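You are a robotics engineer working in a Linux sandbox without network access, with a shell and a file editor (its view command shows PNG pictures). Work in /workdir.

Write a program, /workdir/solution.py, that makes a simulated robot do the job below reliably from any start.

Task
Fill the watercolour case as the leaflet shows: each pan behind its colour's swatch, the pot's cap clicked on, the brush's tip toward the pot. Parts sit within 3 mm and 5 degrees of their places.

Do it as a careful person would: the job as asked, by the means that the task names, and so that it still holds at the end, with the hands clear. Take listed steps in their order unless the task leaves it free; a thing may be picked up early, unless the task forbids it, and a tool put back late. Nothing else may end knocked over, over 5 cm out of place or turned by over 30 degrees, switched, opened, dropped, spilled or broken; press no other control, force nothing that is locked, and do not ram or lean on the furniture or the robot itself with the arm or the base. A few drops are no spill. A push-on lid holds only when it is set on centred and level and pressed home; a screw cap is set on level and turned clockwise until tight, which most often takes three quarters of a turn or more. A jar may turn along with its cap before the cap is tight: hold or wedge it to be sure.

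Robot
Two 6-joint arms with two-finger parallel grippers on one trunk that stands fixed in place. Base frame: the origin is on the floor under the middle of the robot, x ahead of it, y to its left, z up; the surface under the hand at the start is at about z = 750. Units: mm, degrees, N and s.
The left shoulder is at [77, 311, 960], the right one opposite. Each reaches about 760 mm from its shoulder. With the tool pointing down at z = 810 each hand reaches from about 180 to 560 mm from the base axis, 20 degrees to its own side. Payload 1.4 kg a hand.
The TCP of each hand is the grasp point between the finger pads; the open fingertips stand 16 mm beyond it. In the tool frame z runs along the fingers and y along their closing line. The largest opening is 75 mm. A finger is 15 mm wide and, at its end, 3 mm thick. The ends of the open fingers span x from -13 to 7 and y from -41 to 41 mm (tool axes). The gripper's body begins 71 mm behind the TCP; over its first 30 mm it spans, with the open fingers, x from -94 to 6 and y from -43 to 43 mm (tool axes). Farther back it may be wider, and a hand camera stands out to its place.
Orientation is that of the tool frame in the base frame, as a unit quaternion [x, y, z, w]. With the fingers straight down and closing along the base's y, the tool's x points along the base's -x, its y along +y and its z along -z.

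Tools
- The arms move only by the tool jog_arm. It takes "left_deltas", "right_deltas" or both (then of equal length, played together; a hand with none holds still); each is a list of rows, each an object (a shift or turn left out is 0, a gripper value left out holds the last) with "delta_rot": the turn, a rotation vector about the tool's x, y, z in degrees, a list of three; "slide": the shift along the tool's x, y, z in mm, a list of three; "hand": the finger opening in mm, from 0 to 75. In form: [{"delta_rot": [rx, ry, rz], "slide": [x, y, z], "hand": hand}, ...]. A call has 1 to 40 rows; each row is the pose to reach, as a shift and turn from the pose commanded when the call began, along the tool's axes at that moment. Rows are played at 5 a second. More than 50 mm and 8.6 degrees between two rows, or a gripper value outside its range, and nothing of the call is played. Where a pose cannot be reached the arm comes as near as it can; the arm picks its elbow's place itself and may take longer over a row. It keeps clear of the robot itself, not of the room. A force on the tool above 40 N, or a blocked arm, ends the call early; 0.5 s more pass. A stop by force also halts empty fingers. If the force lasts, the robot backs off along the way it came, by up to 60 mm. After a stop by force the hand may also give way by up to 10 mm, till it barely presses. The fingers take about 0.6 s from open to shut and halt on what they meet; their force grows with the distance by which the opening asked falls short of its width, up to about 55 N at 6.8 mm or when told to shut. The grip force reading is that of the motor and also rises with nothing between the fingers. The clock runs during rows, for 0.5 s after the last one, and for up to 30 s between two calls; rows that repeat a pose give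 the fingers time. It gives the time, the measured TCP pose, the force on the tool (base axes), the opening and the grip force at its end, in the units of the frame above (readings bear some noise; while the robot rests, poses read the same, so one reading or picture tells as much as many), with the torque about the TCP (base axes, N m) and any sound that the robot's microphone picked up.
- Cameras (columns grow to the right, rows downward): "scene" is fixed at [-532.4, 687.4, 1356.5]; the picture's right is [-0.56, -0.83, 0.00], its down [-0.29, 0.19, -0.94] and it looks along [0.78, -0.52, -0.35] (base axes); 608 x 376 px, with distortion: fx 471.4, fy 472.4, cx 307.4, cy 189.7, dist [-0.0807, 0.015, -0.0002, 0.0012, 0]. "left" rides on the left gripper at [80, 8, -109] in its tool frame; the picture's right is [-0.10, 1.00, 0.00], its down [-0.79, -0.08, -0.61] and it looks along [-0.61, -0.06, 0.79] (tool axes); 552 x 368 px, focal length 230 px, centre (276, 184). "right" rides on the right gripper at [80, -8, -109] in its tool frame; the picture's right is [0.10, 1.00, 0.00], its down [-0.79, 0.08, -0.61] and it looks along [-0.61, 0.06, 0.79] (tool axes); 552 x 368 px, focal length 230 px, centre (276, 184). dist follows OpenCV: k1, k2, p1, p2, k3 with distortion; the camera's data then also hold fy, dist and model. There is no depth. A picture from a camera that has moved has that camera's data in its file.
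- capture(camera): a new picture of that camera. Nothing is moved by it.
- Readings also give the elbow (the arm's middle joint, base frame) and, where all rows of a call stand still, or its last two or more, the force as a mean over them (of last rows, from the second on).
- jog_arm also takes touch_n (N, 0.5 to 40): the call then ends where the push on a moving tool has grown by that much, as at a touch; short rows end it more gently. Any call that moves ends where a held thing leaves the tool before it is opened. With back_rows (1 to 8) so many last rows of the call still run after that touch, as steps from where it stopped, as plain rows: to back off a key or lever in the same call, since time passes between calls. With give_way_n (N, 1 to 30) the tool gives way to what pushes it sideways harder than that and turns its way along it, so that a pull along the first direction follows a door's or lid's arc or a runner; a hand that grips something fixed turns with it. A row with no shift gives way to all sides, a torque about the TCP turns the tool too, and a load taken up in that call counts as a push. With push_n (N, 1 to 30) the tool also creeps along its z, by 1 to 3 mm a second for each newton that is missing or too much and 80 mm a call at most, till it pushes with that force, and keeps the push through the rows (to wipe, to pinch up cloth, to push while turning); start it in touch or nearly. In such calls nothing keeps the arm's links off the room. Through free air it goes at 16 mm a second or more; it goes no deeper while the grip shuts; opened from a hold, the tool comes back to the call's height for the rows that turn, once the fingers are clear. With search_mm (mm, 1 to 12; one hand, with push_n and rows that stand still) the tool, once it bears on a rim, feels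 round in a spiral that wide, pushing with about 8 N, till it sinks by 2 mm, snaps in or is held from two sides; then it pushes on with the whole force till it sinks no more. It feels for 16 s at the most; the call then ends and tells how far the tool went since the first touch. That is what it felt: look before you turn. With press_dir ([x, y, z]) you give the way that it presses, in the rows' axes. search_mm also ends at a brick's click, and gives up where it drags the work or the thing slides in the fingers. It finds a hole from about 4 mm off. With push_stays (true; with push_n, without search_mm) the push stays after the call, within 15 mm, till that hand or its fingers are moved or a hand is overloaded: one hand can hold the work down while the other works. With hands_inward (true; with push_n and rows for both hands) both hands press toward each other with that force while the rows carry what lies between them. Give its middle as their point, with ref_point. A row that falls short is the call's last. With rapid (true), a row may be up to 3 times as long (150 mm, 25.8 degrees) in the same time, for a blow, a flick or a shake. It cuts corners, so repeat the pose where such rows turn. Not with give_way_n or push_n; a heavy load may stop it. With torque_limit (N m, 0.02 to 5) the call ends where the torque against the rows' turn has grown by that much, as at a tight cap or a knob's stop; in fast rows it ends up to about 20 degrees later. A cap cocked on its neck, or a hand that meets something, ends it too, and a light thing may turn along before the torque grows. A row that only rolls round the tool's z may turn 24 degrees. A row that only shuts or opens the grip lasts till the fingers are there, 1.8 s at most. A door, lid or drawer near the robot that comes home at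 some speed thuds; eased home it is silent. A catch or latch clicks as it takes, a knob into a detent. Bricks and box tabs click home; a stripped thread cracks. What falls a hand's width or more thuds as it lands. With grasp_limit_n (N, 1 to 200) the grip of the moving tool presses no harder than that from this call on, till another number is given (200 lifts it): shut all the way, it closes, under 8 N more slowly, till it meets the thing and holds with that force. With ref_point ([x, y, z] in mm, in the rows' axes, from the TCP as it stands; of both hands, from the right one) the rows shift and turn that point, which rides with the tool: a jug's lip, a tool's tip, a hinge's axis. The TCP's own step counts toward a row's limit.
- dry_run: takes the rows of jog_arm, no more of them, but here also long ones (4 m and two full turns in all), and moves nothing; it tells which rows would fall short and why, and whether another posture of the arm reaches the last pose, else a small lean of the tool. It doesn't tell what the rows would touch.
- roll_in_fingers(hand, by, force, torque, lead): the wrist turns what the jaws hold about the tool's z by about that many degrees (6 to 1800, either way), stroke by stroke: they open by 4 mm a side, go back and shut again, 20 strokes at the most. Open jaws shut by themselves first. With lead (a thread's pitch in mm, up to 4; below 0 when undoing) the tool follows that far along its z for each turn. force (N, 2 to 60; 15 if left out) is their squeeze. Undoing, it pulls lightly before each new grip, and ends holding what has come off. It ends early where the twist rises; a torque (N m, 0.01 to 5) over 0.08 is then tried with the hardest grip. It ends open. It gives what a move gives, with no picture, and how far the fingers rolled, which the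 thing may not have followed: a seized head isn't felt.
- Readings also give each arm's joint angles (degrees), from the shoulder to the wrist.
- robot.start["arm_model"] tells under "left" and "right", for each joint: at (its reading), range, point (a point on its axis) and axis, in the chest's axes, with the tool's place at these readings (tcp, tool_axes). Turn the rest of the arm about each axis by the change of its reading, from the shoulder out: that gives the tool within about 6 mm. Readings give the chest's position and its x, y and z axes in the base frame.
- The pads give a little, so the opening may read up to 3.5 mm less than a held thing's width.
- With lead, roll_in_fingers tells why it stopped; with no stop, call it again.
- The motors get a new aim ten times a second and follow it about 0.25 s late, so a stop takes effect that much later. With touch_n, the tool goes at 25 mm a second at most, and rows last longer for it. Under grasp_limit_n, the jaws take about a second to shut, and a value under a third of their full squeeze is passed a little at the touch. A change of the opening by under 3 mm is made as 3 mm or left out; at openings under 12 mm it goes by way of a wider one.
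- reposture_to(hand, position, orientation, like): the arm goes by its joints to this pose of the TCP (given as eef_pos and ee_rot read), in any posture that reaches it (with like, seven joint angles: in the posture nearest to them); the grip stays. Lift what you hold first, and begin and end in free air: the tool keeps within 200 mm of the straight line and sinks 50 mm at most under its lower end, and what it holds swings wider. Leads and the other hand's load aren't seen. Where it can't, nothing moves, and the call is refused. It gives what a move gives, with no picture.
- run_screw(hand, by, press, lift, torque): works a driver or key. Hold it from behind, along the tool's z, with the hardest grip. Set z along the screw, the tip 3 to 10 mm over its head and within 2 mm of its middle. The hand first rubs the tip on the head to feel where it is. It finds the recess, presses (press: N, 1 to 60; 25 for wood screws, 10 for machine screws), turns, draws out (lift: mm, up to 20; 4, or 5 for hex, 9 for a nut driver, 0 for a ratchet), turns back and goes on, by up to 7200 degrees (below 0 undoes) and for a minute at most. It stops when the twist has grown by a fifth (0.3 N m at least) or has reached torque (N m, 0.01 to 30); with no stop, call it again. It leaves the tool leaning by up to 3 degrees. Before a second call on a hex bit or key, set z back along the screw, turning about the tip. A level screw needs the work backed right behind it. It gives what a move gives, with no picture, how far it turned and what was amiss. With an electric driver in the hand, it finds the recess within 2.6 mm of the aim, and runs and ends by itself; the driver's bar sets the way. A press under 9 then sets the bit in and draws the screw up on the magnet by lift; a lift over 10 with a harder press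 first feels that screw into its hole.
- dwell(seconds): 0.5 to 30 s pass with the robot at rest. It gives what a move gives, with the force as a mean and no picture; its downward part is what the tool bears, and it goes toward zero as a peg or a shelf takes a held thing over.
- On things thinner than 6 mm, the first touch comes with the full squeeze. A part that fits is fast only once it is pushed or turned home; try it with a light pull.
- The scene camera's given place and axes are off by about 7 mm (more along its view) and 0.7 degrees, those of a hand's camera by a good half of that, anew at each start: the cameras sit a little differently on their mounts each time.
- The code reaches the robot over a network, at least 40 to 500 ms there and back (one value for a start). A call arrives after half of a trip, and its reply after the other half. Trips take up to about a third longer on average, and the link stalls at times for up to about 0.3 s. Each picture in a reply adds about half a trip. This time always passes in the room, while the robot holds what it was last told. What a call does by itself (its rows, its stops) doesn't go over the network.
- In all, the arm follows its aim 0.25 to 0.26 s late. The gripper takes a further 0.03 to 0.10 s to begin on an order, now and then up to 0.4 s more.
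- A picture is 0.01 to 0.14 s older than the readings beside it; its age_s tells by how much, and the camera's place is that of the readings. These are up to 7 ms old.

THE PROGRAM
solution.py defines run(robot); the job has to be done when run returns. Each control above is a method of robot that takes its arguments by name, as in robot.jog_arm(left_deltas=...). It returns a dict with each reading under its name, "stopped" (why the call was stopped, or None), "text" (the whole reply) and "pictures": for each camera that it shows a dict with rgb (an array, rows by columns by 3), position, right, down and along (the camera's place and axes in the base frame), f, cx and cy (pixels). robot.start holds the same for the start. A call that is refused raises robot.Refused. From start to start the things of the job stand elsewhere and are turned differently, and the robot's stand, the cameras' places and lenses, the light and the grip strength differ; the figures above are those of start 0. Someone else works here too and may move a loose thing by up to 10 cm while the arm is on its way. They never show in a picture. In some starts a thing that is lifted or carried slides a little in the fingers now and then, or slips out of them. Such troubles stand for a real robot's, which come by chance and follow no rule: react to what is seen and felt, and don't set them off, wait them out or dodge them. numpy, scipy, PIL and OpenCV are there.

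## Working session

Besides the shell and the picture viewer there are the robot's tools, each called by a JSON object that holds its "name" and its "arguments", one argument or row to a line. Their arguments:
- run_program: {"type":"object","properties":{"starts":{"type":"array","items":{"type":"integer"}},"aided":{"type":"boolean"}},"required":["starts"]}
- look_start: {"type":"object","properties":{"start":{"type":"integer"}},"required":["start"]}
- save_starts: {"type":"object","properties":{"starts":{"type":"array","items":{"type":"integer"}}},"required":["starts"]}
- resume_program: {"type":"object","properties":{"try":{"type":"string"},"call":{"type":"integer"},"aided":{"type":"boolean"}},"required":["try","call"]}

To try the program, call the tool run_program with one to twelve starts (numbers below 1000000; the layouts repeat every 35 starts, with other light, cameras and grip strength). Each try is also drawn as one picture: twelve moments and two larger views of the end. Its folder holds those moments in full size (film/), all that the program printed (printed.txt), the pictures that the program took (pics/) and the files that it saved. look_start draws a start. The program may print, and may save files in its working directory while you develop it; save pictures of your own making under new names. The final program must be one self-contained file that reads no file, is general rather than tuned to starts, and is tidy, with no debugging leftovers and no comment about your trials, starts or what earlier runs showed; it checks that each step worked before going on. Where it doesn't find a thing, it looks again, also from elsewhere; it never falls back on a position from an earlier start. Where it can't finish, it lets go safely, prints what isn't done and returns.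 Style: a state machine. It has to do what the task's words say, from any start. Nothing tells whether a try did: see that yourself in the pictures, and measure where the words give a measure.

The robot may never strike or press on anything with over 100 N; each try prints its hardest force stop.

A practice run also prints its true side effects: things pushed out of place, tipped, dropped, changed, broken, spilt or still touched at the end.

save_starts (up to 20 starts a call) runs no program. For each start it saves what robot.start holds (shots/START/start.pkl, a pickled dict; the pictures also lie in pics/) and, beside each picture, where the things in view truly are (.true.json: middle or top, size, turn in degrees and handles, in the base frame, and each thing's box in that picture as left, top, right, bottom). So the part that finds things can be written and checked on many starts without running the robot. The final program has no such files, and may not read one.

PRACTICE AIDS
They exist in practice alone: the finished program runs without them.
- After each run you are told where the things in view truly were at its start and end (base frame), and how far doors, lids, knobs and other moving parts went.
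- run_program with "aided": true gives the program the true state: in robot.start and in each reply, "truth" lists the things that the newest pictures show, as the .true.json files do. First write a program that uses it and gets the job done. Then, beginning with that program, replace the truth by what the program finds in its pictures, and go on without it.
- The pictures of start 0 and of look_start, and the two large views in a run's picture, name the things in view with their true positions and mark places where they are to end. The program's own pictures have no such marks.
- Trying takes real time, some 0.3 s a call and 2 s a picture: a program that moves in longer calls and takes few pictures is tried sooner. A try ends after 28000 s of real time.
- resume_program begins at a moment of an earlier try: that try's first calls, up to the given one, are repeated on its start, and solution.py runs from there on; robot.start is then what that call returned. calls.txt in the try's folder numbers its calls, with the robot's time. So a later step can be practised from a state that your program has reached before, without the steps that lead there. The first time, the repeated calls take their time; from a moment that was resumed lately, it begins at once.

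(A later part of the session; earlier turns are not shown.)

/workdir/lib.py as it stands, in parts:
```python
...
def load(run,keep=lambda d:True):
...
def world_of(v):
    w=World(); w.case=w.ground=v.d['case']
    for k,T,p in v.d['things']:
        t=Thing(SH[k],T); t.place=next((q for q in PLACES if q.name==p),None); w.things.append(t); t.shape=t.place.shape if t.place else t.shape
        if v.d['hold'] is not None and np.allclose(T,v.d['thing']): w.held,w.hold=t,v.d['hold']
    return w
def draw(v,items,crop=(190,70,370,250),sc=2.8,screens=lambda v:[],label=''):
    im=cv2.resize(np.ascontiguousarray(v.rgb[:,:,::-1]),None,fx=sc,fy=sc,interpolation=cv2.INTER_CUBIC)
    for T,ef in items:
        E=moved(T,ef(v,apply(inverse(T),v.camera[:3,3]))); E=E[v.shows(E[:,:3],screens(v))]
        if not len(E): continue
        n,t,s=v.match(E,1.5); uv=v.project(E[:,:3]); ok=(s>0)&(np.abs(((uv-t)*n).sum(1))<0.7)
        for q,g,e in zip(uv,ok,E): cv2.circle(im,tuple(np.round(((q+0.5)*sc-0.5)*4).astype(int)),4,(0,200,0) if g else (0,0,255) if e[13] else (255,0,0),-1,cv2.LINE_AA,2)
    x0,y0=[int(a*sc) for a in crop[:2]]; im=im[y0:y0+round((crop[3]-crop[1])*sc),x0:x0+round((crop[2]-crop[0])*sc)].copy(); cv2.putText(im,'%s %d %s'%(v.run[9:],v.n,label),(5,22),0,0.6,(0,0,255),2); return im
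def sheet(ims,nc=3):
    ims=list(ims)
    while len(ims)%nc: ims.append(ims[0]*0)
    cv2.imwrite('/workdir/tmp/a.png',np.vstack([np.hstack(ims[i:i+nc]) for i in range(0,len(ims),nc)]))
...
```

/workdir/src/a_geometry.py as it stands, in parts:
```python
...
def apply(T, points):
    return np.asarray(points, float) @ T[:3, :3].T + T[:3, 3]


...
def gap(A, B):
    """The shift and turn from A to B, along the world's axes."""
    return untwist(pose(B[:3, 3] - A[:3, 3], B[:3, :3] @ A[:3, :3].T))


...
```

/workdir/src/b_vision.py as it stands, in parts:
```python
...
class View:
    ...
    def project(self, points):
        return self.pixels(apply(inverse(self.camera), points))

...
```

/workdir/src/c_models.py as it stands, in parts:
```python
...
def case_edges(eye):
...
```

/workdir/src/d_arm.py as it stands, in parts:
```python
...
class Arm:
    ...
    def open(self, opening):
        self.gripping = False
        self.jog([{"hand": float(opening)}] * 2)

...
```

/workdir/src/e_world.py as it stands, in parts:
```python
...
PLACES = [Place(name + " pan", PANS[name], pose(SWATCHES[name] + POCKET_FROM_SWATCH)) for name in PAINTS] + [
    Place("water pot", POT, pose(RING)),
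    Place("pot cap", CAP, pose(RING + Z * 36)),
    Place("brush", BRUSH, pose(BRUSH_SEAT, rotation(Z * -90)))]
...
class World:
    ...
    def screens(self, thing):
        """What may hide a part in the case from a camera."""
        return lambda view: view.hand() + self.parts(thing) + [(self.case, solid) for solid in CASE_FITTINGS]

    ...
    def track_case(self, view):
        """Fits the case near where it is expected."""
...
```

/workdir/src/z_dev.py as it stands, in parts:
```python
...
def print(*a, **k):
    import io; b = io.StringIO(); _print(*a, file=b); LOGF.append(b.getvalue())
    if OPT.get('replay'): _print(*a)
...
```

{"name": "run_program", "arguments": {
  "starts": [0,27],
  "aided": true
}}

```text
start 0: the program ran to its end; ended at 640 s after 447 calls; force stops 0; side effects: none; picture: runs/012_start0/film.png
truly, at the start (base frame, mm): yellow paint pan middle [520.0, -245.0, 769.0], turned -93.0 degrees; beige paint pan middle [440.0, 212.0, 769.0], turned -89.0 degrees; orange paint pan middle [440.0, -379.0, 769.0], turned -87.0 degrees; red paint pan middle [507.0, 270.0, 769.0], turned 134.0 degrees; pink paint pan middle [422.0, 150.0, 769.0], turned 41.0 degrees; purple paint pan middle [520.0, -312.0, 769.0], turned -82.0 degrees; blue paint pan middle [520.0, 212.0, 769.0], turned -94.0 degrees; teal paint pan middle [520.0, -379.0, 769.0], turned -92.0 degrees; green paint pan middle [440.0, -245.0, 769.0], turned -88.0 degrees; brown paint pan middle [520.0, 145.0, 769.0], turned -84.0 degrees; grey paint pan middle [440.0, -312.0, 769.0], turned -98.0 degrees; black paint pan middle [440.0, 279.0, 769.0], turned -99.0 degrees; water pot middle [610.0, -265.0, 782.0], turned -90.0 degrees; mop brush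 middle [620.0, 207.0, 778.0], turned 54.0 degrees; pot cap middle [610.0, -350.0, 767.0], turned -90.0 degrees; blue t-shirt middle [392.0, 741.0, 760.0], its own corners (two of the hem, then the upper outer ends) [[192.0, 892.0, 752.0], [215.0, 580.0, 752.0], [505.0, 529.0, 754.0], [489.0, 914.0, 751.0]], the middle of its top edge [500.0, 741.0, 752.0], 56% lying open
truly, at the end (base frame, mm): yellow paint pan middle [544.0, 63.0, 777.0], turned -90.0 degrees; beige paint pan middle [544.0, 31.0, 777.0], turned -90.0 degrees; orange paint pan middle [544.0, -1.0, 777.0], turned -90.0 degrees; red paint pan middle [544.0, -33.0, 777.0], turned 90.0 degrees; pink paint pan middle [544.0, -65.0, 777.0], turned 90.0 degrees; purple paint pan middle [544.0, -97.0, 777.0], turned -90.0 degrees; blue paint pan middle [474.0, 63.0, 777.0], turned -90.0 degrees; teal paint pan middle [474.0, 31.0, 777.0], turned -90.0 degrees; green paint pan middle [474.0, -1.0, 777.0], turned -90.0 degrees; brown paint pan middle [474.0, -33.0, 777.0], turned -90.0 degrees; grey paint pan middle [474.0, -65.0, 777.0], turned -90.0 degrees; black paint pan middle [474.0, -97.0, 777.0], turned -90.0 degrees; water pot middle [546.0, -152.0, 790.0], turned -62.0 degrees; mop brush middle [590.0, -57.0, 786.0], turned 180.0 degrees; pot cap middle [546.0, -152.0, 811.0], turned -82.0 degrees; blue t-shirt middle [392.0, 741.0, 760.0], its own corners (two of the hem, then the upper outer ends) [[192.0, 892.0, 752.0], [215.0, 580.0, 752.0], [505.0, 529.0, 754.0], [489.0, 914.0, 751.0]], the middle of its top edge [500.0, 741.0, 752.0], 56% lying open
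The case is filled.
calls 447 pics 186 cpu 83 troubles 0

start 27: the program ran to its end; ended at 976 s after 629 calls; force stops 0; side effects: none; picture: runs/012_start27/film.png
truly, at the start (base frame, mm): yellow paint pan middle [570.0, -295.0, 769.0], turned -93.0 degrees; beige paint pan middle [490.0, 162.0, 769.0], turned -89.0 degrees; orange paint pan middle [502.0, -435.0, 769.0], turned -81.0 degrees; red paint pan middle [553.0, 233.0, 769.0], turned 135.0 degrees; pink paint pan middle [490.0, 95.0, 769.0], turned -100.0 degrees; purple paint pan middle [570.0, -362.0, 769.0], turned -82.0 degrees; blue paint pan middle [558.0, 157.0, 769.0], turned -17.0 degrees; teal paint pan middle [570.0, -429.0, 769.0], turned -92.0 degrees; green paint pan middle [490.0, -295.0, 769.0], turned -88.0 degrees; brown paint pan middle [570.0, 95.0, 769.0], turned -84.0 degrees; grey paint pan middle [490.0, -362.0, 769.0], turned -98.0 degrees; black paint pan middle [490.0, 229.0, 769.0], turned -99.0 degrees; water pot middle [660.0, -315.0, 782.0], turned -90.0 degrees; mop brush middle [670.0, 157.0, 778.0], turned 54.0 degrees; pot cap middle [660.0, -400.0, 767.0], turned -90.0 degrees; blue t-shirt middle [442.0, 691.0, 760.0], its own corners (two of the hem, then the upper outer ends) [[242.0, 842.0, 752.0], [265.0, 530.0, 752.0], [555.0, 479.0, 754.0], [539.0, 864.0, 751.0]], the middle of its top edge [550.0, 691.0, 752.0], 56% lying open
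truly, at the end (base frame, mm): yellow paint pan middle [594.0, 13.0, 777.0], turned -90.0 degrees; beige paint pan middle [594.0, -19.0, 777.0], turned -90.0 degrees; orange paint pan middle [594.0, -51.0, 777.0], turned -90.0 degrees; red paint pan middle [595.0, -83.0, 777.0], turned 90.0 degrees; pink paint pan middle [594.0, -115.0, 777.0], turned -90.0 degrees; purple paint pan middle [595.0, -147.0, 777.0], turned -90.0 degrees; blue paint pan middle [524.0, 13.0, 777.0], turned -91.0 degrees; teal paint pan middle [525.0, -19.0, 777.0], turned -90.0 degrees; green paint pan middle [525.0, -51.0, 777.0], turned -90.0 degrees; brown paint pan middle [524.0, -83.0, 777.0], turned -90.0 degrees; grey paint pan middle [525.0, -115.0, 777.0], turned -90.0 degrees; black paint pan middle [524.0, -147.0, 777.0], turned -90.0 degrees; water pot middle [596.0, -202.0, 790.0], turned -77.0 degrees; mop brush middle [640.0, -107.0, 786.0], turned -180.0 degrees; pot cap middle [596.0, -202.0, 811.0], turned -127.0 degrees; blue t-shirt middle [442.0, 691.0, 760.0], its own corners (two of the hem, then the upper outer ends) [[242.0, 842.0, 752.0], [265.0, 530.0, 752.0], [555.0, 479.0, 754.0], [539.0, 864.0, 751.0]], the middle of its top edge [550.0, 691.0, 752.0], 56% lying open
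The case is filled.
calls 629 pics 255 cpu 115 troubles 2
```

View /workdir/runs/012_start27/film.png

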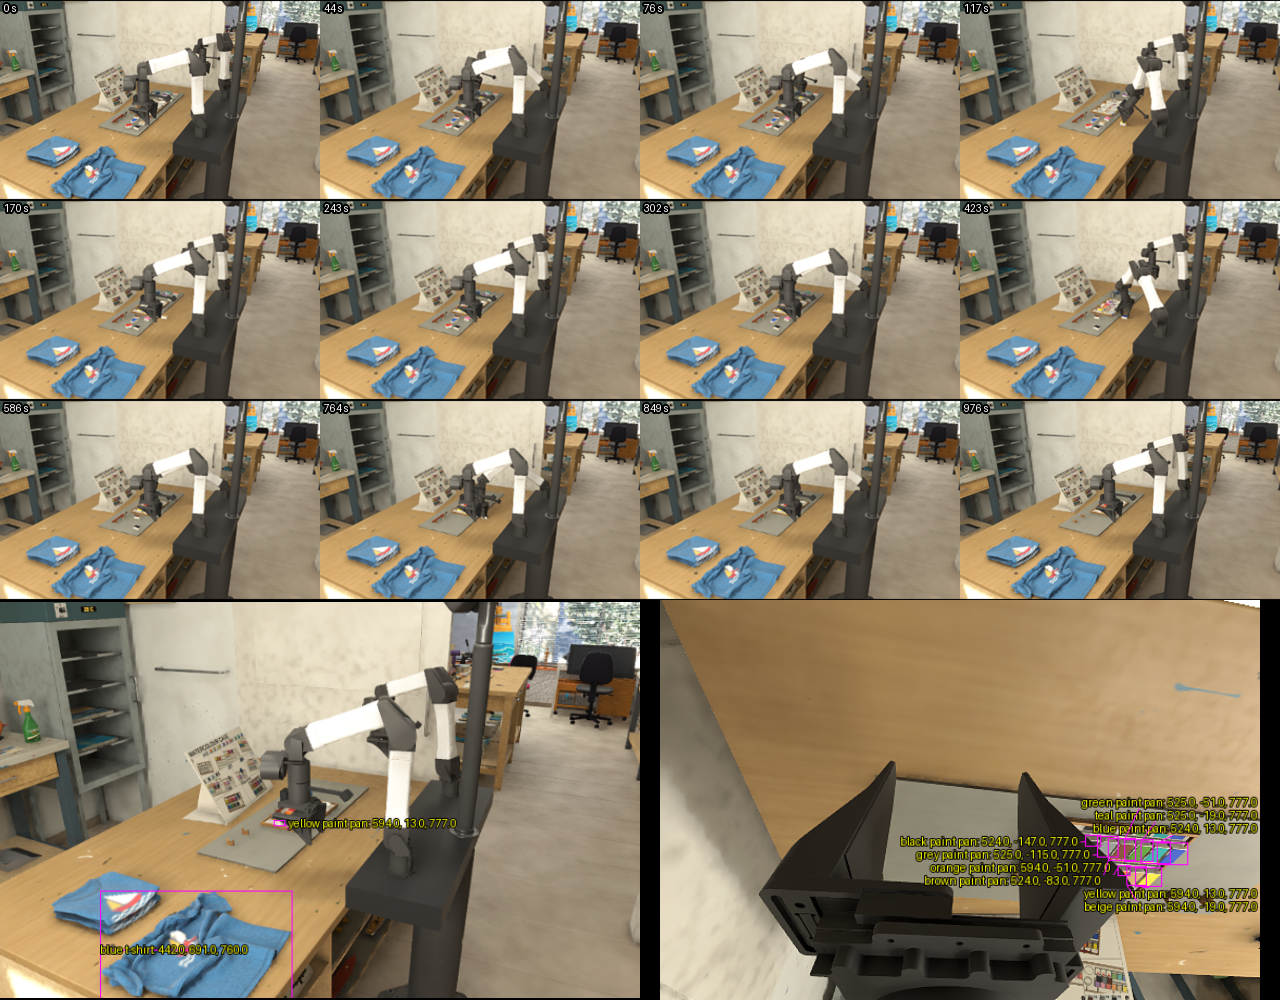

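```bash
cd /workdir && grep -v "^   #" runs/012_start27/log.txt | cut -c1-170 | grep -v "^== \(PICK\|PUT\|CHECK\)"; grep -c SLIP runs/012_start*/log.txt; grep "SITS NOT\|FAILED" runs/012_start*/log.txt | cut -c1-200
```

```text
== SURVEY None #0 t 0
   mount q0.89
   mount q0.88
left err [ 2.8   0.61  0.26 -1.6   1.21  2.7   5.82 22.15  2.07] n 4 mount [-0.65  0.35 -5.47 -0.03 -0.   -0.03]
right err [-2.73 -0.55  0.69  1.08  0.03  2.1  -9.06 21.01 -5.49] n 4 mount [ 0.64  2.04 -2.18  0.08  0.04  0.12]
   yellow pan [   0.1 -194.9   -9.2  177.4] n3 c0.83
   beige pan [ -80.2  262.    -8.6 -179. ] n2 c0.57
   orange pan [ -68.1 -335.3   -8.9    8.9] n1 c0.53
   red pan [-17.1 332.4  -8.7  44.9] n4 c0.25
   pink pan [-80.2 195.1  -8.6 170.2] n3 c0.51
   purple pan [   0.1 -262.    -8.4    8.2] n3 c0.25
   blue pan [-12.1 256.5  -8.7  72.8] n4 c1.08
   teal pan [   0.3 -329.    -8.7  178.3] n4 c0.55
   green pan [ -80.2 -195.1   -8.6 -178.1] n3 c0.36
   brown pan [  0.1 194.6  -9.    6.1] n5 c0.36
   grey pan [ -80.  -262.7   -8.   172.3] n1 c0.10
   black pan [-80.  329.   -8.9 170.8] n1 c0.41
   water pot [  90.4 -214.5   -8.7   31.2] n2 c0.00
   pot cap [  91.1 -300.    -8.9  127.5] n4 c0.00
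   brush [101.2 257.4   9.4 -90.4] n1 c0.00
   things 15
== PLAN yellow pan right cost 1.6 pitch 12 open 41 SPARE cpu 1.7
== SET_ASIDE yellow pan #48 t 85.2
== PLAN yellow pan left cost 5.7 pitch 34 open 41  cpu 0.3
== PLAN yellow pan left cost 5.7 pitch 34 open 41  cpu 0.3
== PLAN beige pan left cost 0.8 pitch 6 open 41 SPARE cpu 1.8
== SET_ASIDE beige pan #88 t 152.4
== PLAN beige pan right cost 6.0 pitch 34 open 41  cpu 0.3
== PLAN orange pan right cost 5.4 pitch 29 open 41  cpu 0.3
== PLAN red pan left cost 1.6 pitch 12 open 41 SPARE cpu 1.3
== SET_ASIDE red pan #158 t 261.9
== PLAN red pan right cost 5.0 pitch 29 open 41  cpu 0.3
== PLAN pink pan right cost 7.0 pitch 34 open 41  cpu 0.4
== PLAN purple pan right cost 4.1 pitch 24 open 41  cpu 0.4
== PLAN blue pan left cost 4.4 pitch 18 open 54 SPARE cpu 2.1
== SET_ASIDE blue pan #267 t 416.1
== PLAN blue pan left cost 3.2 pitch 24 open 41  cpu 0.5
== PLAN teal pan right cost 4.1 pitch 18 open 41  cpu 0.6
== PLAN green pan right cost 3.6 pitch 18 open 41  cpu 0.3
 ! #339 t=521.1 ['stopped in row 5 (right hand): the held thing left the tool; the commanded pose is now the measured one']
put: stopped in row 5 (right hand): the held thing left the tool; the commanded pose is now the measured one
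== RECOVER green pan #339 t 521.1
== SEARCH green pan #341 t 524.2
== PLAN green pan right cost 3.6 pitch 18 open 41  cpu 0.3
 ! #353 t=544.3 ['stopped in row 8 (right hand): the held thing left the tool; the commanded pose is now the measured one']
put: stopped in row 8 (right hand): the held thing left the tool; the commanded pose is now the measured one
== RECOVER green pan #353 t 544.3
== SEARCH green pan #355 t 547.1
== PLAN green pan right cost 3.7 pitch 18 open 41  cpu 0.5
== PLAN brown pan left cost 3.2 pitch 24 open 41 SPARE cpu 2.6
== SET_ASIDE brown pan #402 t 614.5
== PLAN brown pan right cost 2.9 pitch 12 open 41  cpu 0.4
== PLAN grey pan right cost 2.7 pitch 12 open 41  cpu 0.4
== PLAN black pan left cost 0.8 pitch 6 open 41 SPARE cpu 1.8
== SET_ASIDE black pan #488 t 734.7
== PLAN black pan right cost 2.0 pitch 6 open 41  cpu 0.4
== PLAN water pot right cost 4.5 pitch 34 open 54  cpu 6.1
== PLAN pot cap right cost 5.6 pitch 34 open 57  cpu 7.0
== PRESS pot cap #576 t 866.4
   push 8 [583.9 -204.7 830.7] lean 18 [-7.7, -0.5, 8.5]
   push 14 [583.9 -204.5 829.4] lean 19 [1.6, 1.5, 15.5]
   push 20 [583.9 -204.7 827.8] lean 19 [-0.3, 0.0, 20.7]
   push 25 [582.7 -204.7 825.2] lean 19 [-3.5, -1.2, 25.6]
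 ! #585 t=887.3 ['heard: snap']
   push 30 [580.1 -204.6 817.6] lean 19 [-4.1, -0.8, 30.0]
== PLAN brush left cost 3.3 pitch 24 open 24  -38.0 32.0 48.0 cpu 10.4
== REVIEW brush #619 t 943.8
== FINISH brush #627 t 967.3
The case is filled.
calls 629 pics 255 cpu 115 troubles 2
runs/012_start0/log.txt:0
runs/012_start27/log.txt:2
runs/012_start27/log.txt:   #60 none q0.50 s0.29 RELOC FAILED [-165.1 95.2 -19.1 4.0] t0 q0.24/0.14 fz-16.4 miss [-1.8 1.3 49.0] err[31.9 -92.8 -0.5]
runs/012_start27/log.txt:   #625 A1.2 q0.90 s0.71 SITS NOT brush [1.4 0.6 0.1 0.0 -0.1 0.3] q0.64/0.43 seated 0.42 askew 0.45 err[0.6 -2.9 0.1] TILT90
```

{"name": "run_program", "arguments": {
  "starts": [2,4,17,22],
  "aided": true
}}

```text
start 2: the program ran to its end; ended at 1224 s after 664 calls; force stops 0; side effects: none; picture: runs/013_start2/film.png
truly, at the start (base frame, mm): yellow paint pan middle [520.0, -345.0, 769.0], turned -93.0 degrees; beige paint pan middle [440.0, 112.0, 769.0], turned -89.0 degrees; orange paint pan middle [440.0, -479.0, 769.0], turned -87.0 degrees; red paint pan middle [505.0, 169.0, 769.0], turned 160.0 degrees; pink paint pan middle [440.0, 45.0, 769.0], turned -100.0 degrees; purple paint pan middle [520.0, -412.0, 769.0], turned -82.0 degrees; blue paint pan middle [520.0, 112.0, 769.0], turned -94.0 degrees; teal paint pan middle [520.0, -479.0, 769.0], turned -92.0 degrees; green paint pan middle [428.0, -332.0, 769.0], turned 105.0 degrees; brown paint pan middle [520.0, 45.0, 769.0], turned -84.0 degrees; grey paint pan middle [427.0, -395.0, 769.0], turned 59.0 degrees; black paint pan middle [440.0, 179.0, 769.0], turned -99.0 degrees; water pot middle [610.0, -365.0, 782.0], turned -90.0 degrees; mop brush middle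 [620.0, 107.0, 778.0], turned 54.0 degrees; pot cap middle [610.0, -450.0, 767.0], turned -90.0 degrees; watercolour case middle [520.0, -150.0, 775.0], turned -90.0 degrees
truly, at the end (base frame, mm): yellow paint pan middle [545.0, -37.0, 777.0], turned -90.0 degrees; beige paint pan middle [545.0, -69.0, 777.0], turned -90.0 degrees; orange paint pan middle [544.0, -101.0, 777.0], turned -90.0 degrees; red paint pan middle [545.0, -133.0, 777.0], turned -90.0 degrees; pink paint pan middle [544.0, -165.0, 777.0], turned -90.0 degrees; purple paint pan middle [544.0, -197.0, 777.0], turned -90.0 degrees; blue paint pan middle [475.0, -37.0, 777.0], turned -90.0 degrees; teal paint pan middle [474.0, -69.0, 777.0], turned -90.0 degrees; green paint pan middle [475.0, -101.0, 777.0], turned 90.0 degrees; brown paint pan middle [475.0, -133.0, 777.0], turned -90.0 degrees; grey paint pan middle [475.0, -165.0, 777.0], turned 90.0 degrees; black paint pan middle [475.0, -198.0, 777.0], turned -90.0 degrees; water pot middle [547.0, -251.0, 790.0], turned -55.0 degrees; mop brush middle [590.0, -159.0, 786.0], turned 180.0 degrees; pot cap middle [547.0, -251.0, 811.0], turned -85.0 degrees; blue t-shirt middle [392.0, 641.0, 760.0], its own corners (two of the hem, then the upper outer ends) [[192.0, 792.0, 752.0], [215.0, 480.0, 752.0], [505.0, 429.0, 754.0], [489.0, 814.0, 751.0]], the middle of its top edge [500.0, 641.0, 752.0], 56% lying open
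The case is filled.
calls 664 pics 282 cpu 158 troubles 4

start 4: the program ran to its end; ended at 794 s after 486 calls; force stops 0; side effects: none; picture: runs/013_start4/film.png
truly, at the start (base frame, mm): yellow paint pan middle [506.0, -145.0, 769.0], turned -3.0 degrees; beige paint pan middle [440.0, 312.0, 769.0], turned -89.0 degrees; orange paint pan middle [440.0, -279.0, 769.0], turned -87.0 degrees; red paint pan middle [520.0, 379.0, 769.0], turned -83.0 degrees; pink paint pan middle [440.0, 245.0, 769.0], turned -100.0 degrees; purple paint pan middle [520.0, -212.0, 769.0], turned -82.0 degrees; blue paint pan middle [520.0, 312.0, 769.0], turned -94.0 degrees; teal paint pan middle [520.0, -279.0, 769.0], turned -92.0 degrees; green paint pan middle [453.0, -129.0, 769.0], turned 76.0 degrees; grey paint pan middle [440.0, -212.0, 769.0], turned -98.0 degrees; black paint pan middle [440.0, 379.0, 769.0], turned -99.0 degrees; water pot middle [610.0, -165.0, 782.0], turned -90.0 degrees; mop brush middle [620.0, 307.0, 778.0], turned 54.0 degrees; pot cap middle [610.0, -250.0, 767.0], turned -90.0 degrees; purple sea sketch middle [306.0, -375.0, 619.0], turned -90.0 degrees; blue t-shirt middle [392.0, 841.0, 760.0], its own corners (two of the hem, then the upper outer ends) [[192.0, 992.0, 752.0], [215.0, 680.0, 752.0], [505.0, 629.0, 754.0], [489.0, 1014.0, 751.0]], the middle of its top edge [500.0, 841.0, 752.0], 56% lying open
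truly, at the end (base frame, mm): yellow paint pan middle [544.0, 163.0, 777.0], turned -90.0 degrees; beige paint pan middle [544.0, 131.0, 777.0], turned -90.0 degrees; orange paint pan middle [544.0, 99.0, 777.0], turned -90.0 degrees; red paint pan middle [544.0, 67.0, 777.0], turned -90.0 degrees; pink paint pan middle [544.0, 35.0, 777.0], turned -90.0 degrees; purple paint pan middle [544.0, 2.0, 777.0], turned -90.0 degrees; blue paint pan middle [474.0, 163.0, 777.0], turned -90.0 degrees; teal paint pan middle [475.0, 131.0, 777.0], turned -90.0 degrees; green paint pan middle [474.0, 99.0, 777.0], turned 90.0 degrees; brown paint pan middle [474.0, 67.0, 777.0], turned -90.0 degrees; grey paint pan middle [474.0, 35.0, 777.0], turned -90.0 degrees; black paint pan middle [474.0, 2.0, 777.0], turned -90.0 degrees; water pot middle [546.0, -51.0, 790.0], turned -76.0 degrees; mop brush middle [590.0, 41.0, 786.0], turned 0.0 degrees; pot cap middle [546.0, -51.0, 811.0], turned -72.0 degrees; purple sea sketch middle [306.0, -375.0, 619.0], turned -90.0 degrees
The case is filled.
calls 486 pics 197 cpu 195 troubles 0

start 17: the program ran to its end; ended at 1212 s after 694 calls; force stops 0; side effects: none; picture: runs/013_start17/film.png
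truly, at the start (base frame, mm): yellow paint pan middle [570.0, -195.0, 769.0], turned -93.0 degrees; beige paint pan middle [480.0, 258.0, 769.0], turned -165.0 degrees; orange paint pan middle [490.0, -329.0, 769.0], turned -87.0 degrees; red paint pan middle [561.0, 330.0, 769.0], turned -159.0 degrees; pink paint pan middle [490.0, 195.0, 769.0], turned -100.0 degrees; purple paint pan middle [570.0, -262.0, 769.0], turned -82.0 degrees; blue paint pan middle [577.0, 269.0, 769.0], turned 148.0 degrees; teal paint pan middle [570.0, -329.0, 769.0], turned -92.0 degrees; green paint pan middle [490.0, -195.0, 769.0], turned -88.0 degrees; brown paint pan middle [570.0, 195.0, 769.0], turned -84.0 degrees; grey paint pan middle [490.0, -262.0, 769.0], turned -98.0 degrees; black paint pan middle [490.0, 329.0, 769.0], turned -99.0 degrees; water pot middle [666.0, -222.0, 782.0], turned 177.0 degrees; mop brush middle [670.0, 257.0, 778.0], turned 55.0 degrees; pot cap middle [660.0, -300.0, 767.0], turned -90.0 degrees; watercolour case middle [570.0, 0.0, 775.0], turned -90.0 degrees
truly, at the end (base frame, mm): yellow paint pan middle [594.0, 113.0, 777.0], turned -90.0 degrees; beige paint pan middle [595.0, 81.0, 777.0], turned -90.0 degrees; orange paint pan middle [594.0, 49.0, 777.0], turned -90.0 degrees; red paint pan middle [595.0, 17.0, 777.0], turned -90.0 degrees; pink paint pan middle [594.0, -15.0, 777.0], turned -90.0 degrees; purple paint pan middle [594.0, -47.0, 777.0], turned -90.0 degrees; blue paint pan middle [524.0, 113.0, 777.0], turned 90.0 degrees; teal paint pan middle [525.0, 81.0, 777.0], turned -90.0 degrees; green paint pan middle [525.0, 49.0, 777.0], turned -90.0 degrees; brown paint pan middle [524.0, 17.0, 777.0], turned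 -90.0 degrees; grey paint pan middle [525.0, -15.0, 777.0], turned -90.0 degrees; black paint pan middle [524.0, -47.0, 777.0], turned -90.0 degrees; water pot middle [596.0, -101.0, 790.0], turned 177.0 degrees; mop brush middle [414.0, 1.0, 756.0], turned -177.0 degrees; pot cap middle [596.0, -101.0, 811.0], turned -71.0 degrees
Not done: brush
calls 694 pics 286 cpu 201 troubles 9

start 22: the program ran to its end; ended at 900 s after 608 calls; force stops 0; side effects: none; picture: runs/013_start22/film.png
truly, at the start (base frame, mm): yellow paint pan middle [570.0, -245.0, 769.0], turned -93.0 degrees; beige paint pan middle [490.0, 212.0, 769.0], turned -89.0 degrees; orange paint pan middle [488.0, -364.0, 769.0], turned -55.0 degrees; red paint pan middle [570.0, 279.0, 769.0], turned -83.0 degrees; pink paint pan middle [490.0, 145.0, 769.0], turned -100.0 degrees; purple paint pan middle [570.0, -312.0, 769.0], turned -82.0 degrees; blue paint pan middle [575.0, 224.0, 769.0], turned -116.0 degrees; teal paint pan middle [570.0, -379.0, 769.0], turned -92.0 degrees; green paint pan middle [497.0, -225.0, 769.0], turned -81.0 degrees; brown paint pan middle [570.0, 145.0, 769.0], turned -84.0 degrees; grey paint pan middle [490.0, -312.0, 769.0], turned -98.0 degrees; black paint pan middle [490.0, 279.0, 769.0], turned -99.0 degrees; water pot middle [660.0, -265.0, 782.0], turned -90.0 degrees; mop brush middle [670.0, 207.0, 778.0], turned 53.0 degrees; pot cap middle [660.0, -350.0, 767.0], turned -90.0 degrees; blue t-shirt middle [442.0, 741.0, 760.0], its own corners (two of the hem, then the upper outer ends) [[242.0, 892.0, 752.0], [265.0, 580.0, 752.0], [555.0, 529.0, 754.0], [539.0, 914.0, 751.0]], the middle of its top edge [550.0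, 741.0, 752.0], 56% lying open
truly, at the end (base frame, mm): yellow paint pan middle [595.0, 63.0, 777.0], turned -90.0 degrees; beige paint pan middle [595.0, 31.0, 777.0], turned -90.0 degrees; orange paint pan middle [595.0, -1.0, 777.0], turned -90.0 degrees; red paint pan middle [594.0, -33.0, 777.0], turned -90.0 degrees; pink paint pan middle [595.0, -65.0, 777.0], turned -90.0 degrees; purple paint pan middle [595.0, -97.0, 777.0], turned -90.0 degrees; blue paint pan middle [525.0, 63.0, 777.0], turned -90.0 degrees; teal paint pan middle [525.0, 31.0, 777.0], turned -90.0 degrees; green paint pan middle [525.0, -1.0, 777.0], turned -90.0 degrees; brown paint pan middle [525.0, -33.0, 777.0], turned -90.0 degrees; grey paint pan middle [525.0, -65.0, 777.0], turned -90.0 degrees; black paint pan middle [525.0, -98.0, 777.0], turned -90.0 degrees; water pot middle [597.0, -151.0, 790.0], turned 152.0 degrees; mop brush middle [641.0, -59.0, 786.0], turned -180.0 degrees; pot cap middle [597.0, -151.0, 811.0], turned -39.0 degrees; sliding lid middle [387.0, -307.0, 586.0], turned -90.0 degrees
The case is filled.
calls 608 pics 247 cpu 131 troubles 3
```

```bash
cd /workdir && cat > s.sh <<'EOF'
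#!/bin/sh
# s.sh RUN : anomalies only
for d in runs/$1*; do echo "#### $d"; grep -n "^ ! \|^[a-z_]*: \|SITS NOT\|FAILED\|SEARCH\|^no way\|Traceback\|Error" $d/log.txt | grep -v "heard: snap'\]" | cut -c1-190 | sed 's/; the commanded pose is now the measured one//'; done
EOF
chmod +x s.sh; ./s.sh 013
```

```text
#### runs/013_start17
63:   #96 A1.7 q0.90 s0.42 SITS NOT yellow pan [1.5 -0.9 -2.3 -0.6 0.1 0.1] q0.99/0.79 seated 0.71 askew 0.79 err[1.5 0.3 -1.7]
64:   #98 A1.3 q0.88 s0.70 SITS NOT yellow pan [1.4 -1.0 -3.4 1.7 0.5 0.3] q1.00/0.93 seated 0.71 askew 0.93 err[1.5 -0.2 -2.8]
65:   #100 A1.0 q0.92 s0.43 SITS NOT yellow pan [-0.6 0.5 -0.8 3.1 0.9 0.2] q0.99/0.83 seated 0.74 askew 0.83 err[-0.5 1.1 -0.2]
205:   #357 A1.6 q0.89 s0.69 SITS NOT blue pan [0.4 0.5 -2.0 1.8 0.4 0.6] q1.00/0.86 seated 0.73 askew 0.86 err[0.5 0.3 -1.4]
219:put: the case is not where it was
344:put: the case is not where it was
348:put: the case is not where it was
359:put: the case is not where it was
363:put: the case is not where it was
374:put: the case is not where it was
378:put: the case is not where it was
389:put: the case is not where it was
393:put: the case is not where it was
#### runs/013_start2
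45:   #57 A1.9 q0.92 s0.40 SITS NOT yellow pan [-4.6 -0.1 3.0 -0.2 1.7 -0.7] q1.00/0.87 seated 0.76 askew 0.87 err[-4.3 0.0 3.6]
82: ! #119 t=227.7 ['stopped in row 5 (left hand): the held thing left the tool']
83:pick: stopped in row 5 (left hand): the held thing left the tool
85:== SEARCH red pan #121 t 231.4
118:put: the part does not go in
178:put: the part does not go in
203:   #336 A1.7 q0.76 s0.60 SITS NOT blue pan [1.9 -0.7 -2.6 -1.8 0.1 -1.4] q0.96/0.81 seated 0.72 askew 0.81 err[2.0 -0.3 -2.0]
339:put: the part does not go in
371:   #632 A2.6 q0.87 s0.43 SITS NOT brush [0.7 -0.8 3.0 0.0 -2.9 -0.7] q0.81/0.63 seated 0.52 askew 0.63 err[-0.8 -3.2 3.0] TILT90
372:   #634 A1.8 q0.88 s0.53 SITS NOT brush [-2.9 0.4 0.0 0.0 0.0 -0.1] q0.88/0.60 seated 0.60 askew 0.65 err[0.4 0.4 0.0] TILT90
373:   #636 A1.3 q0.90 s0.30 SITS NOT brush [-2.7 0.1 0.2 0.0 -0.1 -0.2] q0.90/0.61 seated 0.61 askew 0.64 err[0.1 0.2 0.2] TILT90
#### runs/013_start22
57:   #85 A0.8 q0.89 s0.40 SITS NOT yellow pan [2.2 0.8 -2.7 2.4 -0.3 1.0] q1.00/0.82 seated 0.66 askew 0.82 err[2.1 0.6 -2.1]
58:   #87 A1.8 q0.83 s0.65 SITS NOT yellow pan [2.8 -1.1 -3.7 2.1 -0.4 0.9] q0.97/0.85 seated 0.65 askew 0.85 err[2.6 -1.3 -3.1]
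157:   #269 A2.5 q0.81 s0.61 SITS NOT blue pan [1.1 0.0 -2.3 0.2 -0.1 0.3] q1.00/0.77 seated 0.70 askew 0.77 err[1.1 0.1 -1.7]
158:   #271 A1.4 q0.82 s0.57 SITS NOT blue pan [1.1 -0.7 -3.5 1.0 -0.2 0.5] q1.00/0.88 seated 0.68 askew 0.88 err[1.1 -0.8 -2.9]
208: ! #358 t=536.5 ['stopped in row 4 (right hand): the held thing left the tool']
209:pick: stopped in row 4 (right hand): the held thing left the tool
211:== SEARCH grey pan #360 t 539.2
273:put: the part has slipped in the fingers
276:   #480 A4.5 q0.71 s0.19 RELOC FAILED [-162.5 53.8 -14.3 -1.1] t7 q0.38/0.27 fz-11.1 err[-3.2 2.2 4.7]
336:put: out of reach
#### runs/013_start4
54:   #80 A0.6 q0.91 s0.40 SITS NOT yellow pan [1.9 -1.8 -3.2 -6.0 -1.4 0.4] q0.92/0.78 seated 0.72 askew 0.78 err[1.6 -0.8 -2.6]
55:   #82 A0.3 q0.83 s0.65 SITS NOT yellow pan [1.0 -0.5 -3.6 1.2 0.1 1.0] q1.00/0.92 seated 0.71 askew 0.92 err[1.0 -0.6 -3.0]
137:   #225 A2.9 q0.82 s0.38 RELOC FAILED [1.4 262.9 -8.8 175.9] t0 q0.11/0.02 fz-8.5 miss [0.5 2.4 45.4] err[-14.6 -86.1 -0.2]
237:no way to take the pot cap
238:== SEARCH pot cap #397 t 603.6
286:   #481 A0.9 q0.90 s0.69 SITS NOT teal pan [-0.7 0.9 0.4 3.7 1.2 0.7] q1.00/0.88 seated 0.77 askew 0.88 err[-1.5 0.4 1.0]
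```

```bash
cd /workdir && sed -n '210,228p;332,366p' runs/013_start17/log.txt | cut -c1-170; echo; sed -n '100,124p' runs/013_start2/log.txt | cut -c1-170
```

```text
   #364 none q0.86 s0.05 reloc [-0.3 -333.0 -9.6 178.0] t0 q1.00/0.83 fz-9.6 miss [1.0 -2.0 15.3] err[-0.3 -4.0 -1.0]
   #366 none q0.80 s0.04 reloc [-1.5 -332.0 -8.9 178.2] t0 q0.93/0.76 fz-9.0 miss [-1.2 0.3 -2.4] err[-1.5 -3.0 -0.3]
   #368 none q0.83 s0.04 reloc [-1.2 -332.9 -8.4 177.7] t0 q0.77/0.70 fz-8.3 miss [-0.9 0.2 -2.3] err[-1.2 -3.9 0.2]
   #370 none q0.83 s0.04 reloc [-0.8 -332.3 -8.6 178.2] t0 q0.95/0.77 fz-8.6 miss [-1.0 0.2 -0.4] err[-0.9 -3.3 0.0]
   #372 none q0.83 s0.04 hold [-1.0 -0.6 0.1] q1.00/0.78 w 25.9 err[0.0 -2.3 -1.0]
== PUT teal pan #373 t 571.6
   #376 A1.9 q0.74 s0.42 hold [-0.7 -0.7 -0.3] q0.97/0.81 at [0.5 -0.5 30.7 -0.1 0.1 0.2] err[-0.4 0.6 -0.7]
   #378 A2.1 q0.71 s0.35 hold [-0.5 -0.8 -0.2] q1.00/0.84 at [-0.2 -1.6 5.7 -0.3 -0.1 -0.1] err[-0.1 0.4 -0.7]
   #380 A0.3 q0.67 s0.35 hold [-1.0 -1.0 0.5] q1.00/0.83 at [1.8 -0.3 8.6 0.1 -1.0 -0.2] err[0.7 -0.2 -0.8]
put: the case is not where it was
== RECOVER teal pan #382 t 585.7
   #385 A0.8 q0.96 s0.69
== PUT teal pan #385 t 591.4
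   #387 A1.1 q0.76 s0.41 hold [-0.8 -0.9 0.1] q1.00/0.78 at [1.4 -0.3 29.5 0.6 0.0 1.0] err[-0.6 0.6 -0.9]
   #389 A2.9 q0.66 s0.34 hold [-0.1 -0.9 -0.3] q1.00/0.75 at [0.4 -2.7 6.9 -0.7 0.7 -0.3] err[-0.3 -0.5 -0.5]
   #391 A0.7 q0.67 s0.34 hold [-0.4 -0.9 -0.2] q0.99/0.84 at [-0.2 0.0 6.6 -0.5 0.5 -0.3] err[0.0 0.1 -0.8]
   #393 A0.8 q0.67 s0.29 hold [-0.4 -0.9 0.0] q1.00/0.79 at [0.8 0.2 -1.2 -0.2 -0.3 -0.3] err[0.8 0.3 -1.6]
== CHECK teal pan #396 t 608.1
   #397 A0.6 q0.77 s0.47 sits teal pan [1.6 -0.2 -0.7 -0.3 -2.7 -0.9] q0.99/0.90 seated 0.77 askew 0.90 err[1.2 -0.1 -0.1]
 ! #582 t=907.6 ['heard: snap']
   push 25 [580.3 -108.0 821.8] lean 26 [-4.5, -2.1, 26.4]
== CHECK pot cap #584 t 911.0
   #585 A0.6 q0.86 s0.40 sits pot cap [-0.8 0.2 -0.1 0.0 0.0 0.0] q1.00/0.93 seated 0.93 askew 0.97 err[-1.1 0.0 0.5]
== PLAN brush left cost 1.7 pitch 4 open 24  -10.0 32.0 48.0 cpu 13.1
== PICK brush #585 t 911.0
   #589 none q0.65 s0.01 reloc [101.6 259.2 9.5 -90.5] t0 q0.95/0.69 fz9.5 miss [1.9 2.1 46.1] err[1.6 2.2 0.1] TILT90
   #591 none q0.55 s0.01 reloc [100.8 259.7 9.2 -90.2] t0 q0.85/0.63 fz8.8 miss [-1.0 -2.3 16.3] err[0.8 2.7 -0.2] TILT90
   #593 none q0.00 s0.00 reloc [100.6 257.8 9.7 -90.6] t0 q0.81/0.55 fz9.9 miss [-1.6 1.8 -1.0] err[0.6 0.8 0.3] TILT90
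   #595 none q0.00 s0.00 reloc [100.7 257.1 9.6 -90.6] t0 q0.78/0.51 fz9.8 miss [-0.6 1.4 -0.5] err[0.7 0.1 0.2] TILT90
   #597 none q0.00 s0.00 SLIP [0.6 1.1 2.9] q0.87/0.63 w 9.0 err[1.5 2.3 -1.0] TILT90
== PUT brush #598 t 947.7
put: the case is not where it was
== RECOVER brush #600 t 952.8
   #603 A2.8 q0.83 s0.59
== PUT brush #603 t 960.5
put: the case is not where it was
== RECOVER brush #605 t 966.3
== SET_ASIDE brush #606 t 968.9
   #613 A2.5 q0.82 s0.37 reloc [-158.2 2.4 -13.0 -88.2] t0 q0.87/0.57 fz-15.7 err[-0.2 0.4 -0.4] TILT89
== PLAN brush left cost 2.1 pitch 4 open 24  -10.0 0.0 48.0 cpu 22.5
== PICK brush #613 t 980.1
   #615 A1.1 q0.83 s0.38 reloc [-158.6 1.8 -12.9 -88.2] t0 q0.89/0.64 fz-13.6 miss [-1.4 1.1 44.8] err[-0.6 -0.2 -0.3] TILT89
   #617 A1.8 q0.81 s0.32 reloc [-158.7 1.3 -12.9 -88.2] t0 q0.90/0.58 fz-13.5 miss [-0.3 -2.6 17.2] err[-0.7 -0.7 -0.3] TILT89
   #619 A0.8 q0.72 s0.22 reloc [-158.4 1.4 -13.1 -88.0] t0 q0.87/0.47 fz-14.1 miss [-0.6 0.1 0.3] err[-0.4 -0.6 -0.5] TILT89
   #621 A0.7 q0.72 s0.22 SLIP [-1.4 0.9 0.0] q0.81/0.56 w 8.6 err[-0.2 -1.5 -1.8] TILT89
== PUT brush #622 t 1015.3
put: the case is not where it was
== RECOVER brush #624 t 1019.7
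   #627 A2.7 q0.82 s0.57
== PUT brush #627 t 1027.5
put: the case is not where it was
== RECOVER brush #629 t 1033.2
== SET_ASIDE brush #630 t 1035.8
   #637 A2.2 q0.81 s0.35 reloc [-158.9 0.9 -13.0 -88.3] t0 q0.89/0.62 fz-14.2 err[0.1 -0.1 -0.4] TILT89

   #151 none q0.39 s0.12 reloc [-156.1 143.2 -19.1 1.9] t1 q0.91/0.79 fz-19.2 miss [-0.8 -0.2 0.9] err[0.8 1.2 -0.5]
   #153 none q0.43 s0.13 SLIP [-3.1 0.1 4.6] q1.00/0.87 w 26.2 err[1.2 1.7 0.0]
== PUT red pan #154 t 305.4
   #156 A1.7 q0.98 s0.53 SLIP [-2.4 3.7 4.7] q1.00/0.88 at [1.6 -1.0 25.9 -0.3 -0.6 -0.1] err[0.4 0.0 0.5] TILT3
   #158 A0.8 q0.97 s0.51 SLIP [-0.9 4.3 0.7] q0.96/0.87 at [-2.3 0.7 6.8 -0.3 4.3 0.2] err[-0.7 -0.4 0.4] TILT4
   #160 A1.1 q0.99 s0.50 hold [-1.2 4.4 0.9] q0.95/0.89 at [-1.9 -0.6 4.0 0.1 1.9 0.1] err[-0.7 0.2 -0.4] TILT2
   #162 A0.1 q0.99 s0.50 hold [-0.9 4.3 0.7] q0.97/0.89 at [-1.8 -0.1 6.5 -0.1 0.6 0.2] err[-0.7 -0.2 0.1]
   #164 A0.8 q0.99 s0.51 hold [-1.1 4.3 0.8] q0.99/0.88 at [0.2 0.6 9.1 -0.1 0.2 0.4] err[-0.9 0.5 -0.3]
   #166 A1.3 q0.99 s0.49 hold [-0.9 4.2 0.8] q0.96/0.90 at [0.3 0.9 3.4 0.1 0.2 0.0] err[-0.8 -0.2 0.0]
   #168 A1.0 q0.98 s0.49 hold [-0.9 4.2 0.7] q0.97/0.88 at [-0.1 -0.1 4.3 -0.2 0.1 -0.1] err[-1.2 -0.2 -0.1]
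   #170 A0.4 q0.99 s0.50 hold [-1.1 4.4 0.8] q0.97/0.86 at [-0.1 -0.2 7.0 -0.1 -0.1 -0.1] err[-0.1 -0.3 -0.4]
   #172 A0.9 q0.98 s0.49 hold [-0.9 4.2 0.7] q0.97/0.89 at [0.2 -0.1 4.0 -0.1 -0.1 -0.1] err[-0.9 -0.1 -0.4]
   #174 A0.7 q0.99 s0.50 hold [-1.1 4.4 0.8] q0.97/0.92 at [-0.9 0.1 4.6 0.1 -0.1 -0.1] err[-0.9 0.0 0.2]
   #176 A0.3 q0.99 s0.50 hold [-1.0 4.3 0.8] q0.97/0.87 at [-0.1 0.3 6.8 0.0 -0.2 0.0] err[-0.1 0.2 -0.6]
   #178 A0.6 q0.99 s0.49 hold [-0.9 4.2 0.7] q0.97/0.90 at [0.1 0.3 3.7 0.0 0.0 -0.1] err[-0.9 0.2 0.3]
   #180 A0.6 q0.99 s0.50 hold [-0.8 4.1 0.7] q0.97/0.89 at [-0.3 0.1 4.8 -0.1 0.1 -0.1] err[-0.4 0.0 0.4]
   #182 A0.1 q0.99 s0.50 hold [-1.2 4.4 0.9] q0.97/0.87 at [0.0 0.2 6.7 0.1 -0.1 -0.1] err[-0.1 0.0 -0.7]
   #184 A0.6 q0.99 s0.49 hold [-0.9 4.3 0.8] q0.97/0.91 at [-0.2 -0.2 4.2 0.0 0.0 0.3] err[-0.3 -0.3 -0.2]
put: the part does not go in
== RECOVER red pan #184 t 344.9
   #187 A1.6 q0.99 s0.77
== PUT red pan #187 t 350.9
   #189 A1.4 q0.99 s0.53 hold [-1.3 4.5 0.9] q1.00/0.84 at [-0.8 0.2 30.1 0.3 -0.2 0.2] err[0.1 0.0 -0.3]
   #191 A0.2 q0.99 s0.50 hold [-1.2 4.5 0.9] q0.97/0.87 at [-0.1 -0.1 7.2 0.0 0.2 -0.2] err[-0.1 -0.2 -0.2]
   #193 A0.2 q0.99 s0.49 hold [-1.0 4.3 0.8] q0.96/0.82 at [-0.2 -0.5 0.9 -0.4 0.1 -0.3] err[-0.2 0.5 -0.5]
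```

```bash
cd /workdir && cat > tmp/y1.py <<'EOF'
exec(open('/workdir/lib.py').read())
run=sys.argv[1]; ns=list(map(int,sys.argv[2:])); VS=load(run,lambda d:d['n'] in ns); ims=[]
for n,v in VS.items():
    w=world_of(v); got={}
    _f=fit
    def fit(views,ef,g,*a,**k): got.update(ef=ef,sc=a[-1]); return _f(views,ef,g,*a,**k)
    r=w.track_case(v); fit=_f
    print(n,r.quality,r.support,r.score,gap(w.case,r.pose))
    ims.append(draw(v,[(r.pose,got['ef'])],crop=(0,0,552,260),sc=1.6,screens=got['sc'],label='%.2f'%r.quality))
sheet(ims,2)
EOF
OMP_NUM_THREADS=1 python tmp/y1.py 013_start17 382 389 600 605
```

```text
382 0.6575 0.32389162561576357 0.6723841238646234 [-0.51  1.1  -0.46  0.11 -0.01  0.17]
389 0.6464891041162227 0.3288177339901478 0.67384288713219 [-0.31  0.15  0.18  0.07  0.04  0.05]
600 0.6005665722379604 0.2054263565891473 0.5691432217549911 [ 1.34  1.29  1.6  -0.36 -0.22 -0.02]
605 0.623229461756374 0.2131782945736434 0.5769438474561791 [-0.34 -0.54  0.92 -0.41 -0.15 -0.16]
```

View /workdir/tmp/a.png

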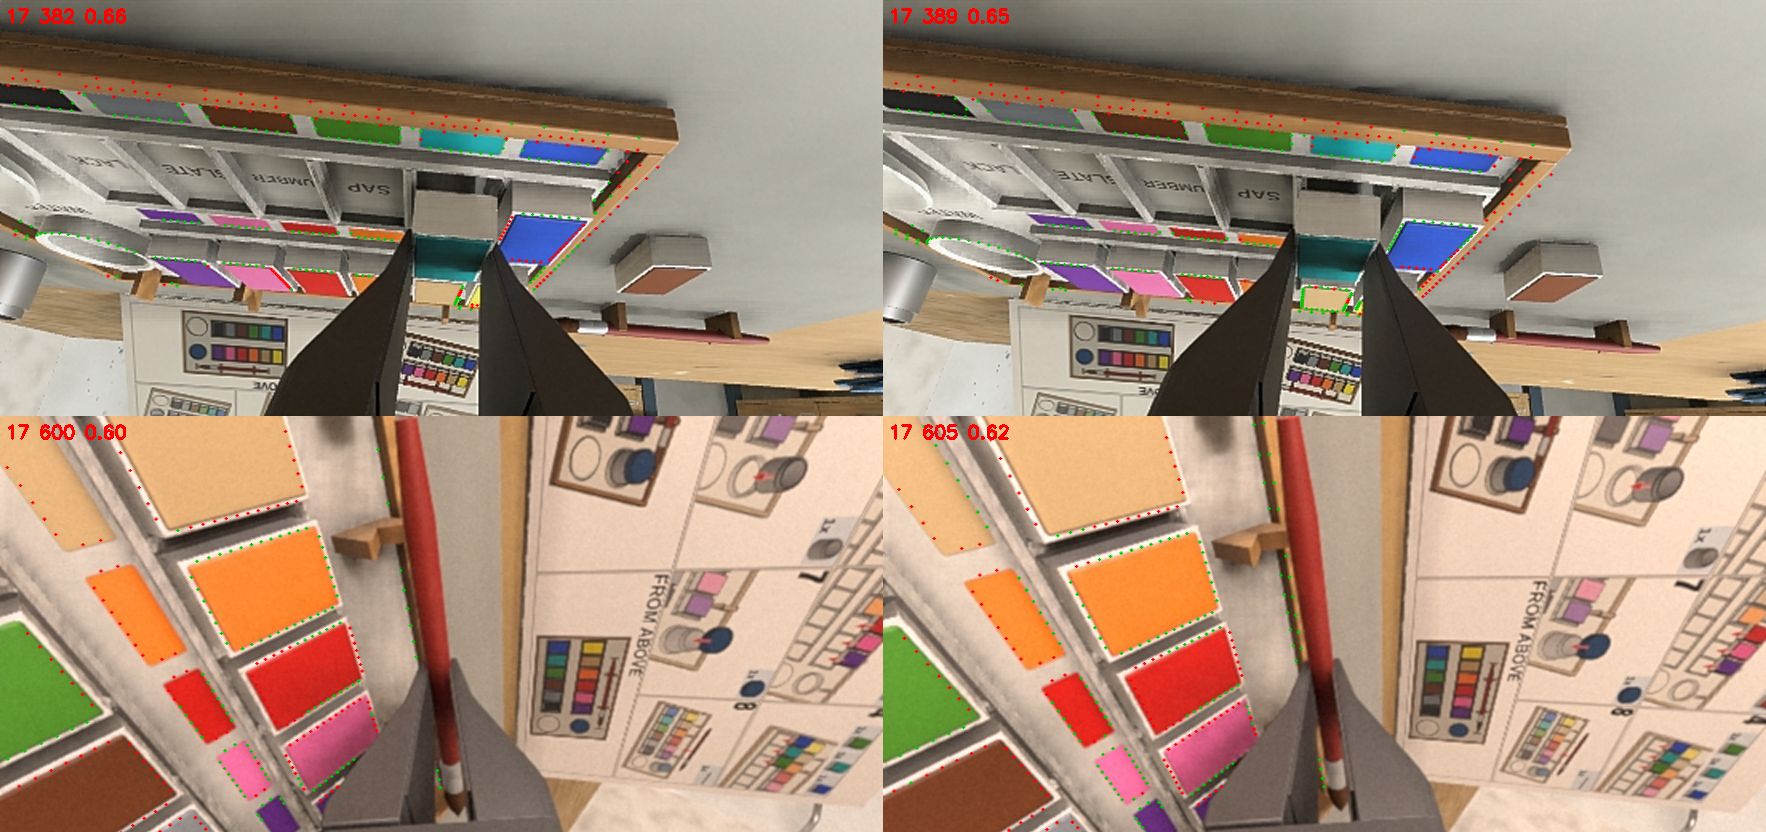

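```bash
cd /workdir && cat > tmp/y2.py <<'EOF'
exec(open('/workdir/lib.py').read())
ims=[]
for run,n in (('013_start17',98),('013_start22',87),('013_start22',271),('013_start2',57)):
    v=load(run,lambda d:d['n']==n)[n]; w=world_of(v); p=next(p for p in PLACES if p.name==v.d['place']); seat=w.case@p.seat
    th=next(t for t in w.things if np.allclose(t.pose,v.d['thing']))
    st,LOG=pickle.load(open(f'/workdir/runs/{run}/rec.pkl','rb')); print({k:x for k,x in LOG[n-1][2]['pic'].items() if k not in('rgb','position','right','down','along')})
    c=v.project(apply(seat,Z*9)).astype(int); crop=(c[0]-60,c[1]-55,c[0]+60,c[1]+45)
    im=draw(v,[(seat,p.shape.edges),(w.case,lambda v,e:case_edges(e))],crop=crop,sc=6,screens=w.screens(th)); ims.append(im)
sheet(ims,2)
EOF
OMP_NUM_THREADS=1 python tmp/y2.py
```

```text
{'f': 229.9, 'cx': 276.0, 'cy': 184.0, 'age_s': 0.102}
{'f': 229.9, 'cx': 276.0, 'cy': 184.0, 'age_s': 0.028}
{'f': 229.9, 'cx': 276.0, 'cy': 184.0, 'age_s': 0.023}
{'f': 229.9, 'cx': 276.0, 'cy': 184.0, 'age_s': 0.045}
```

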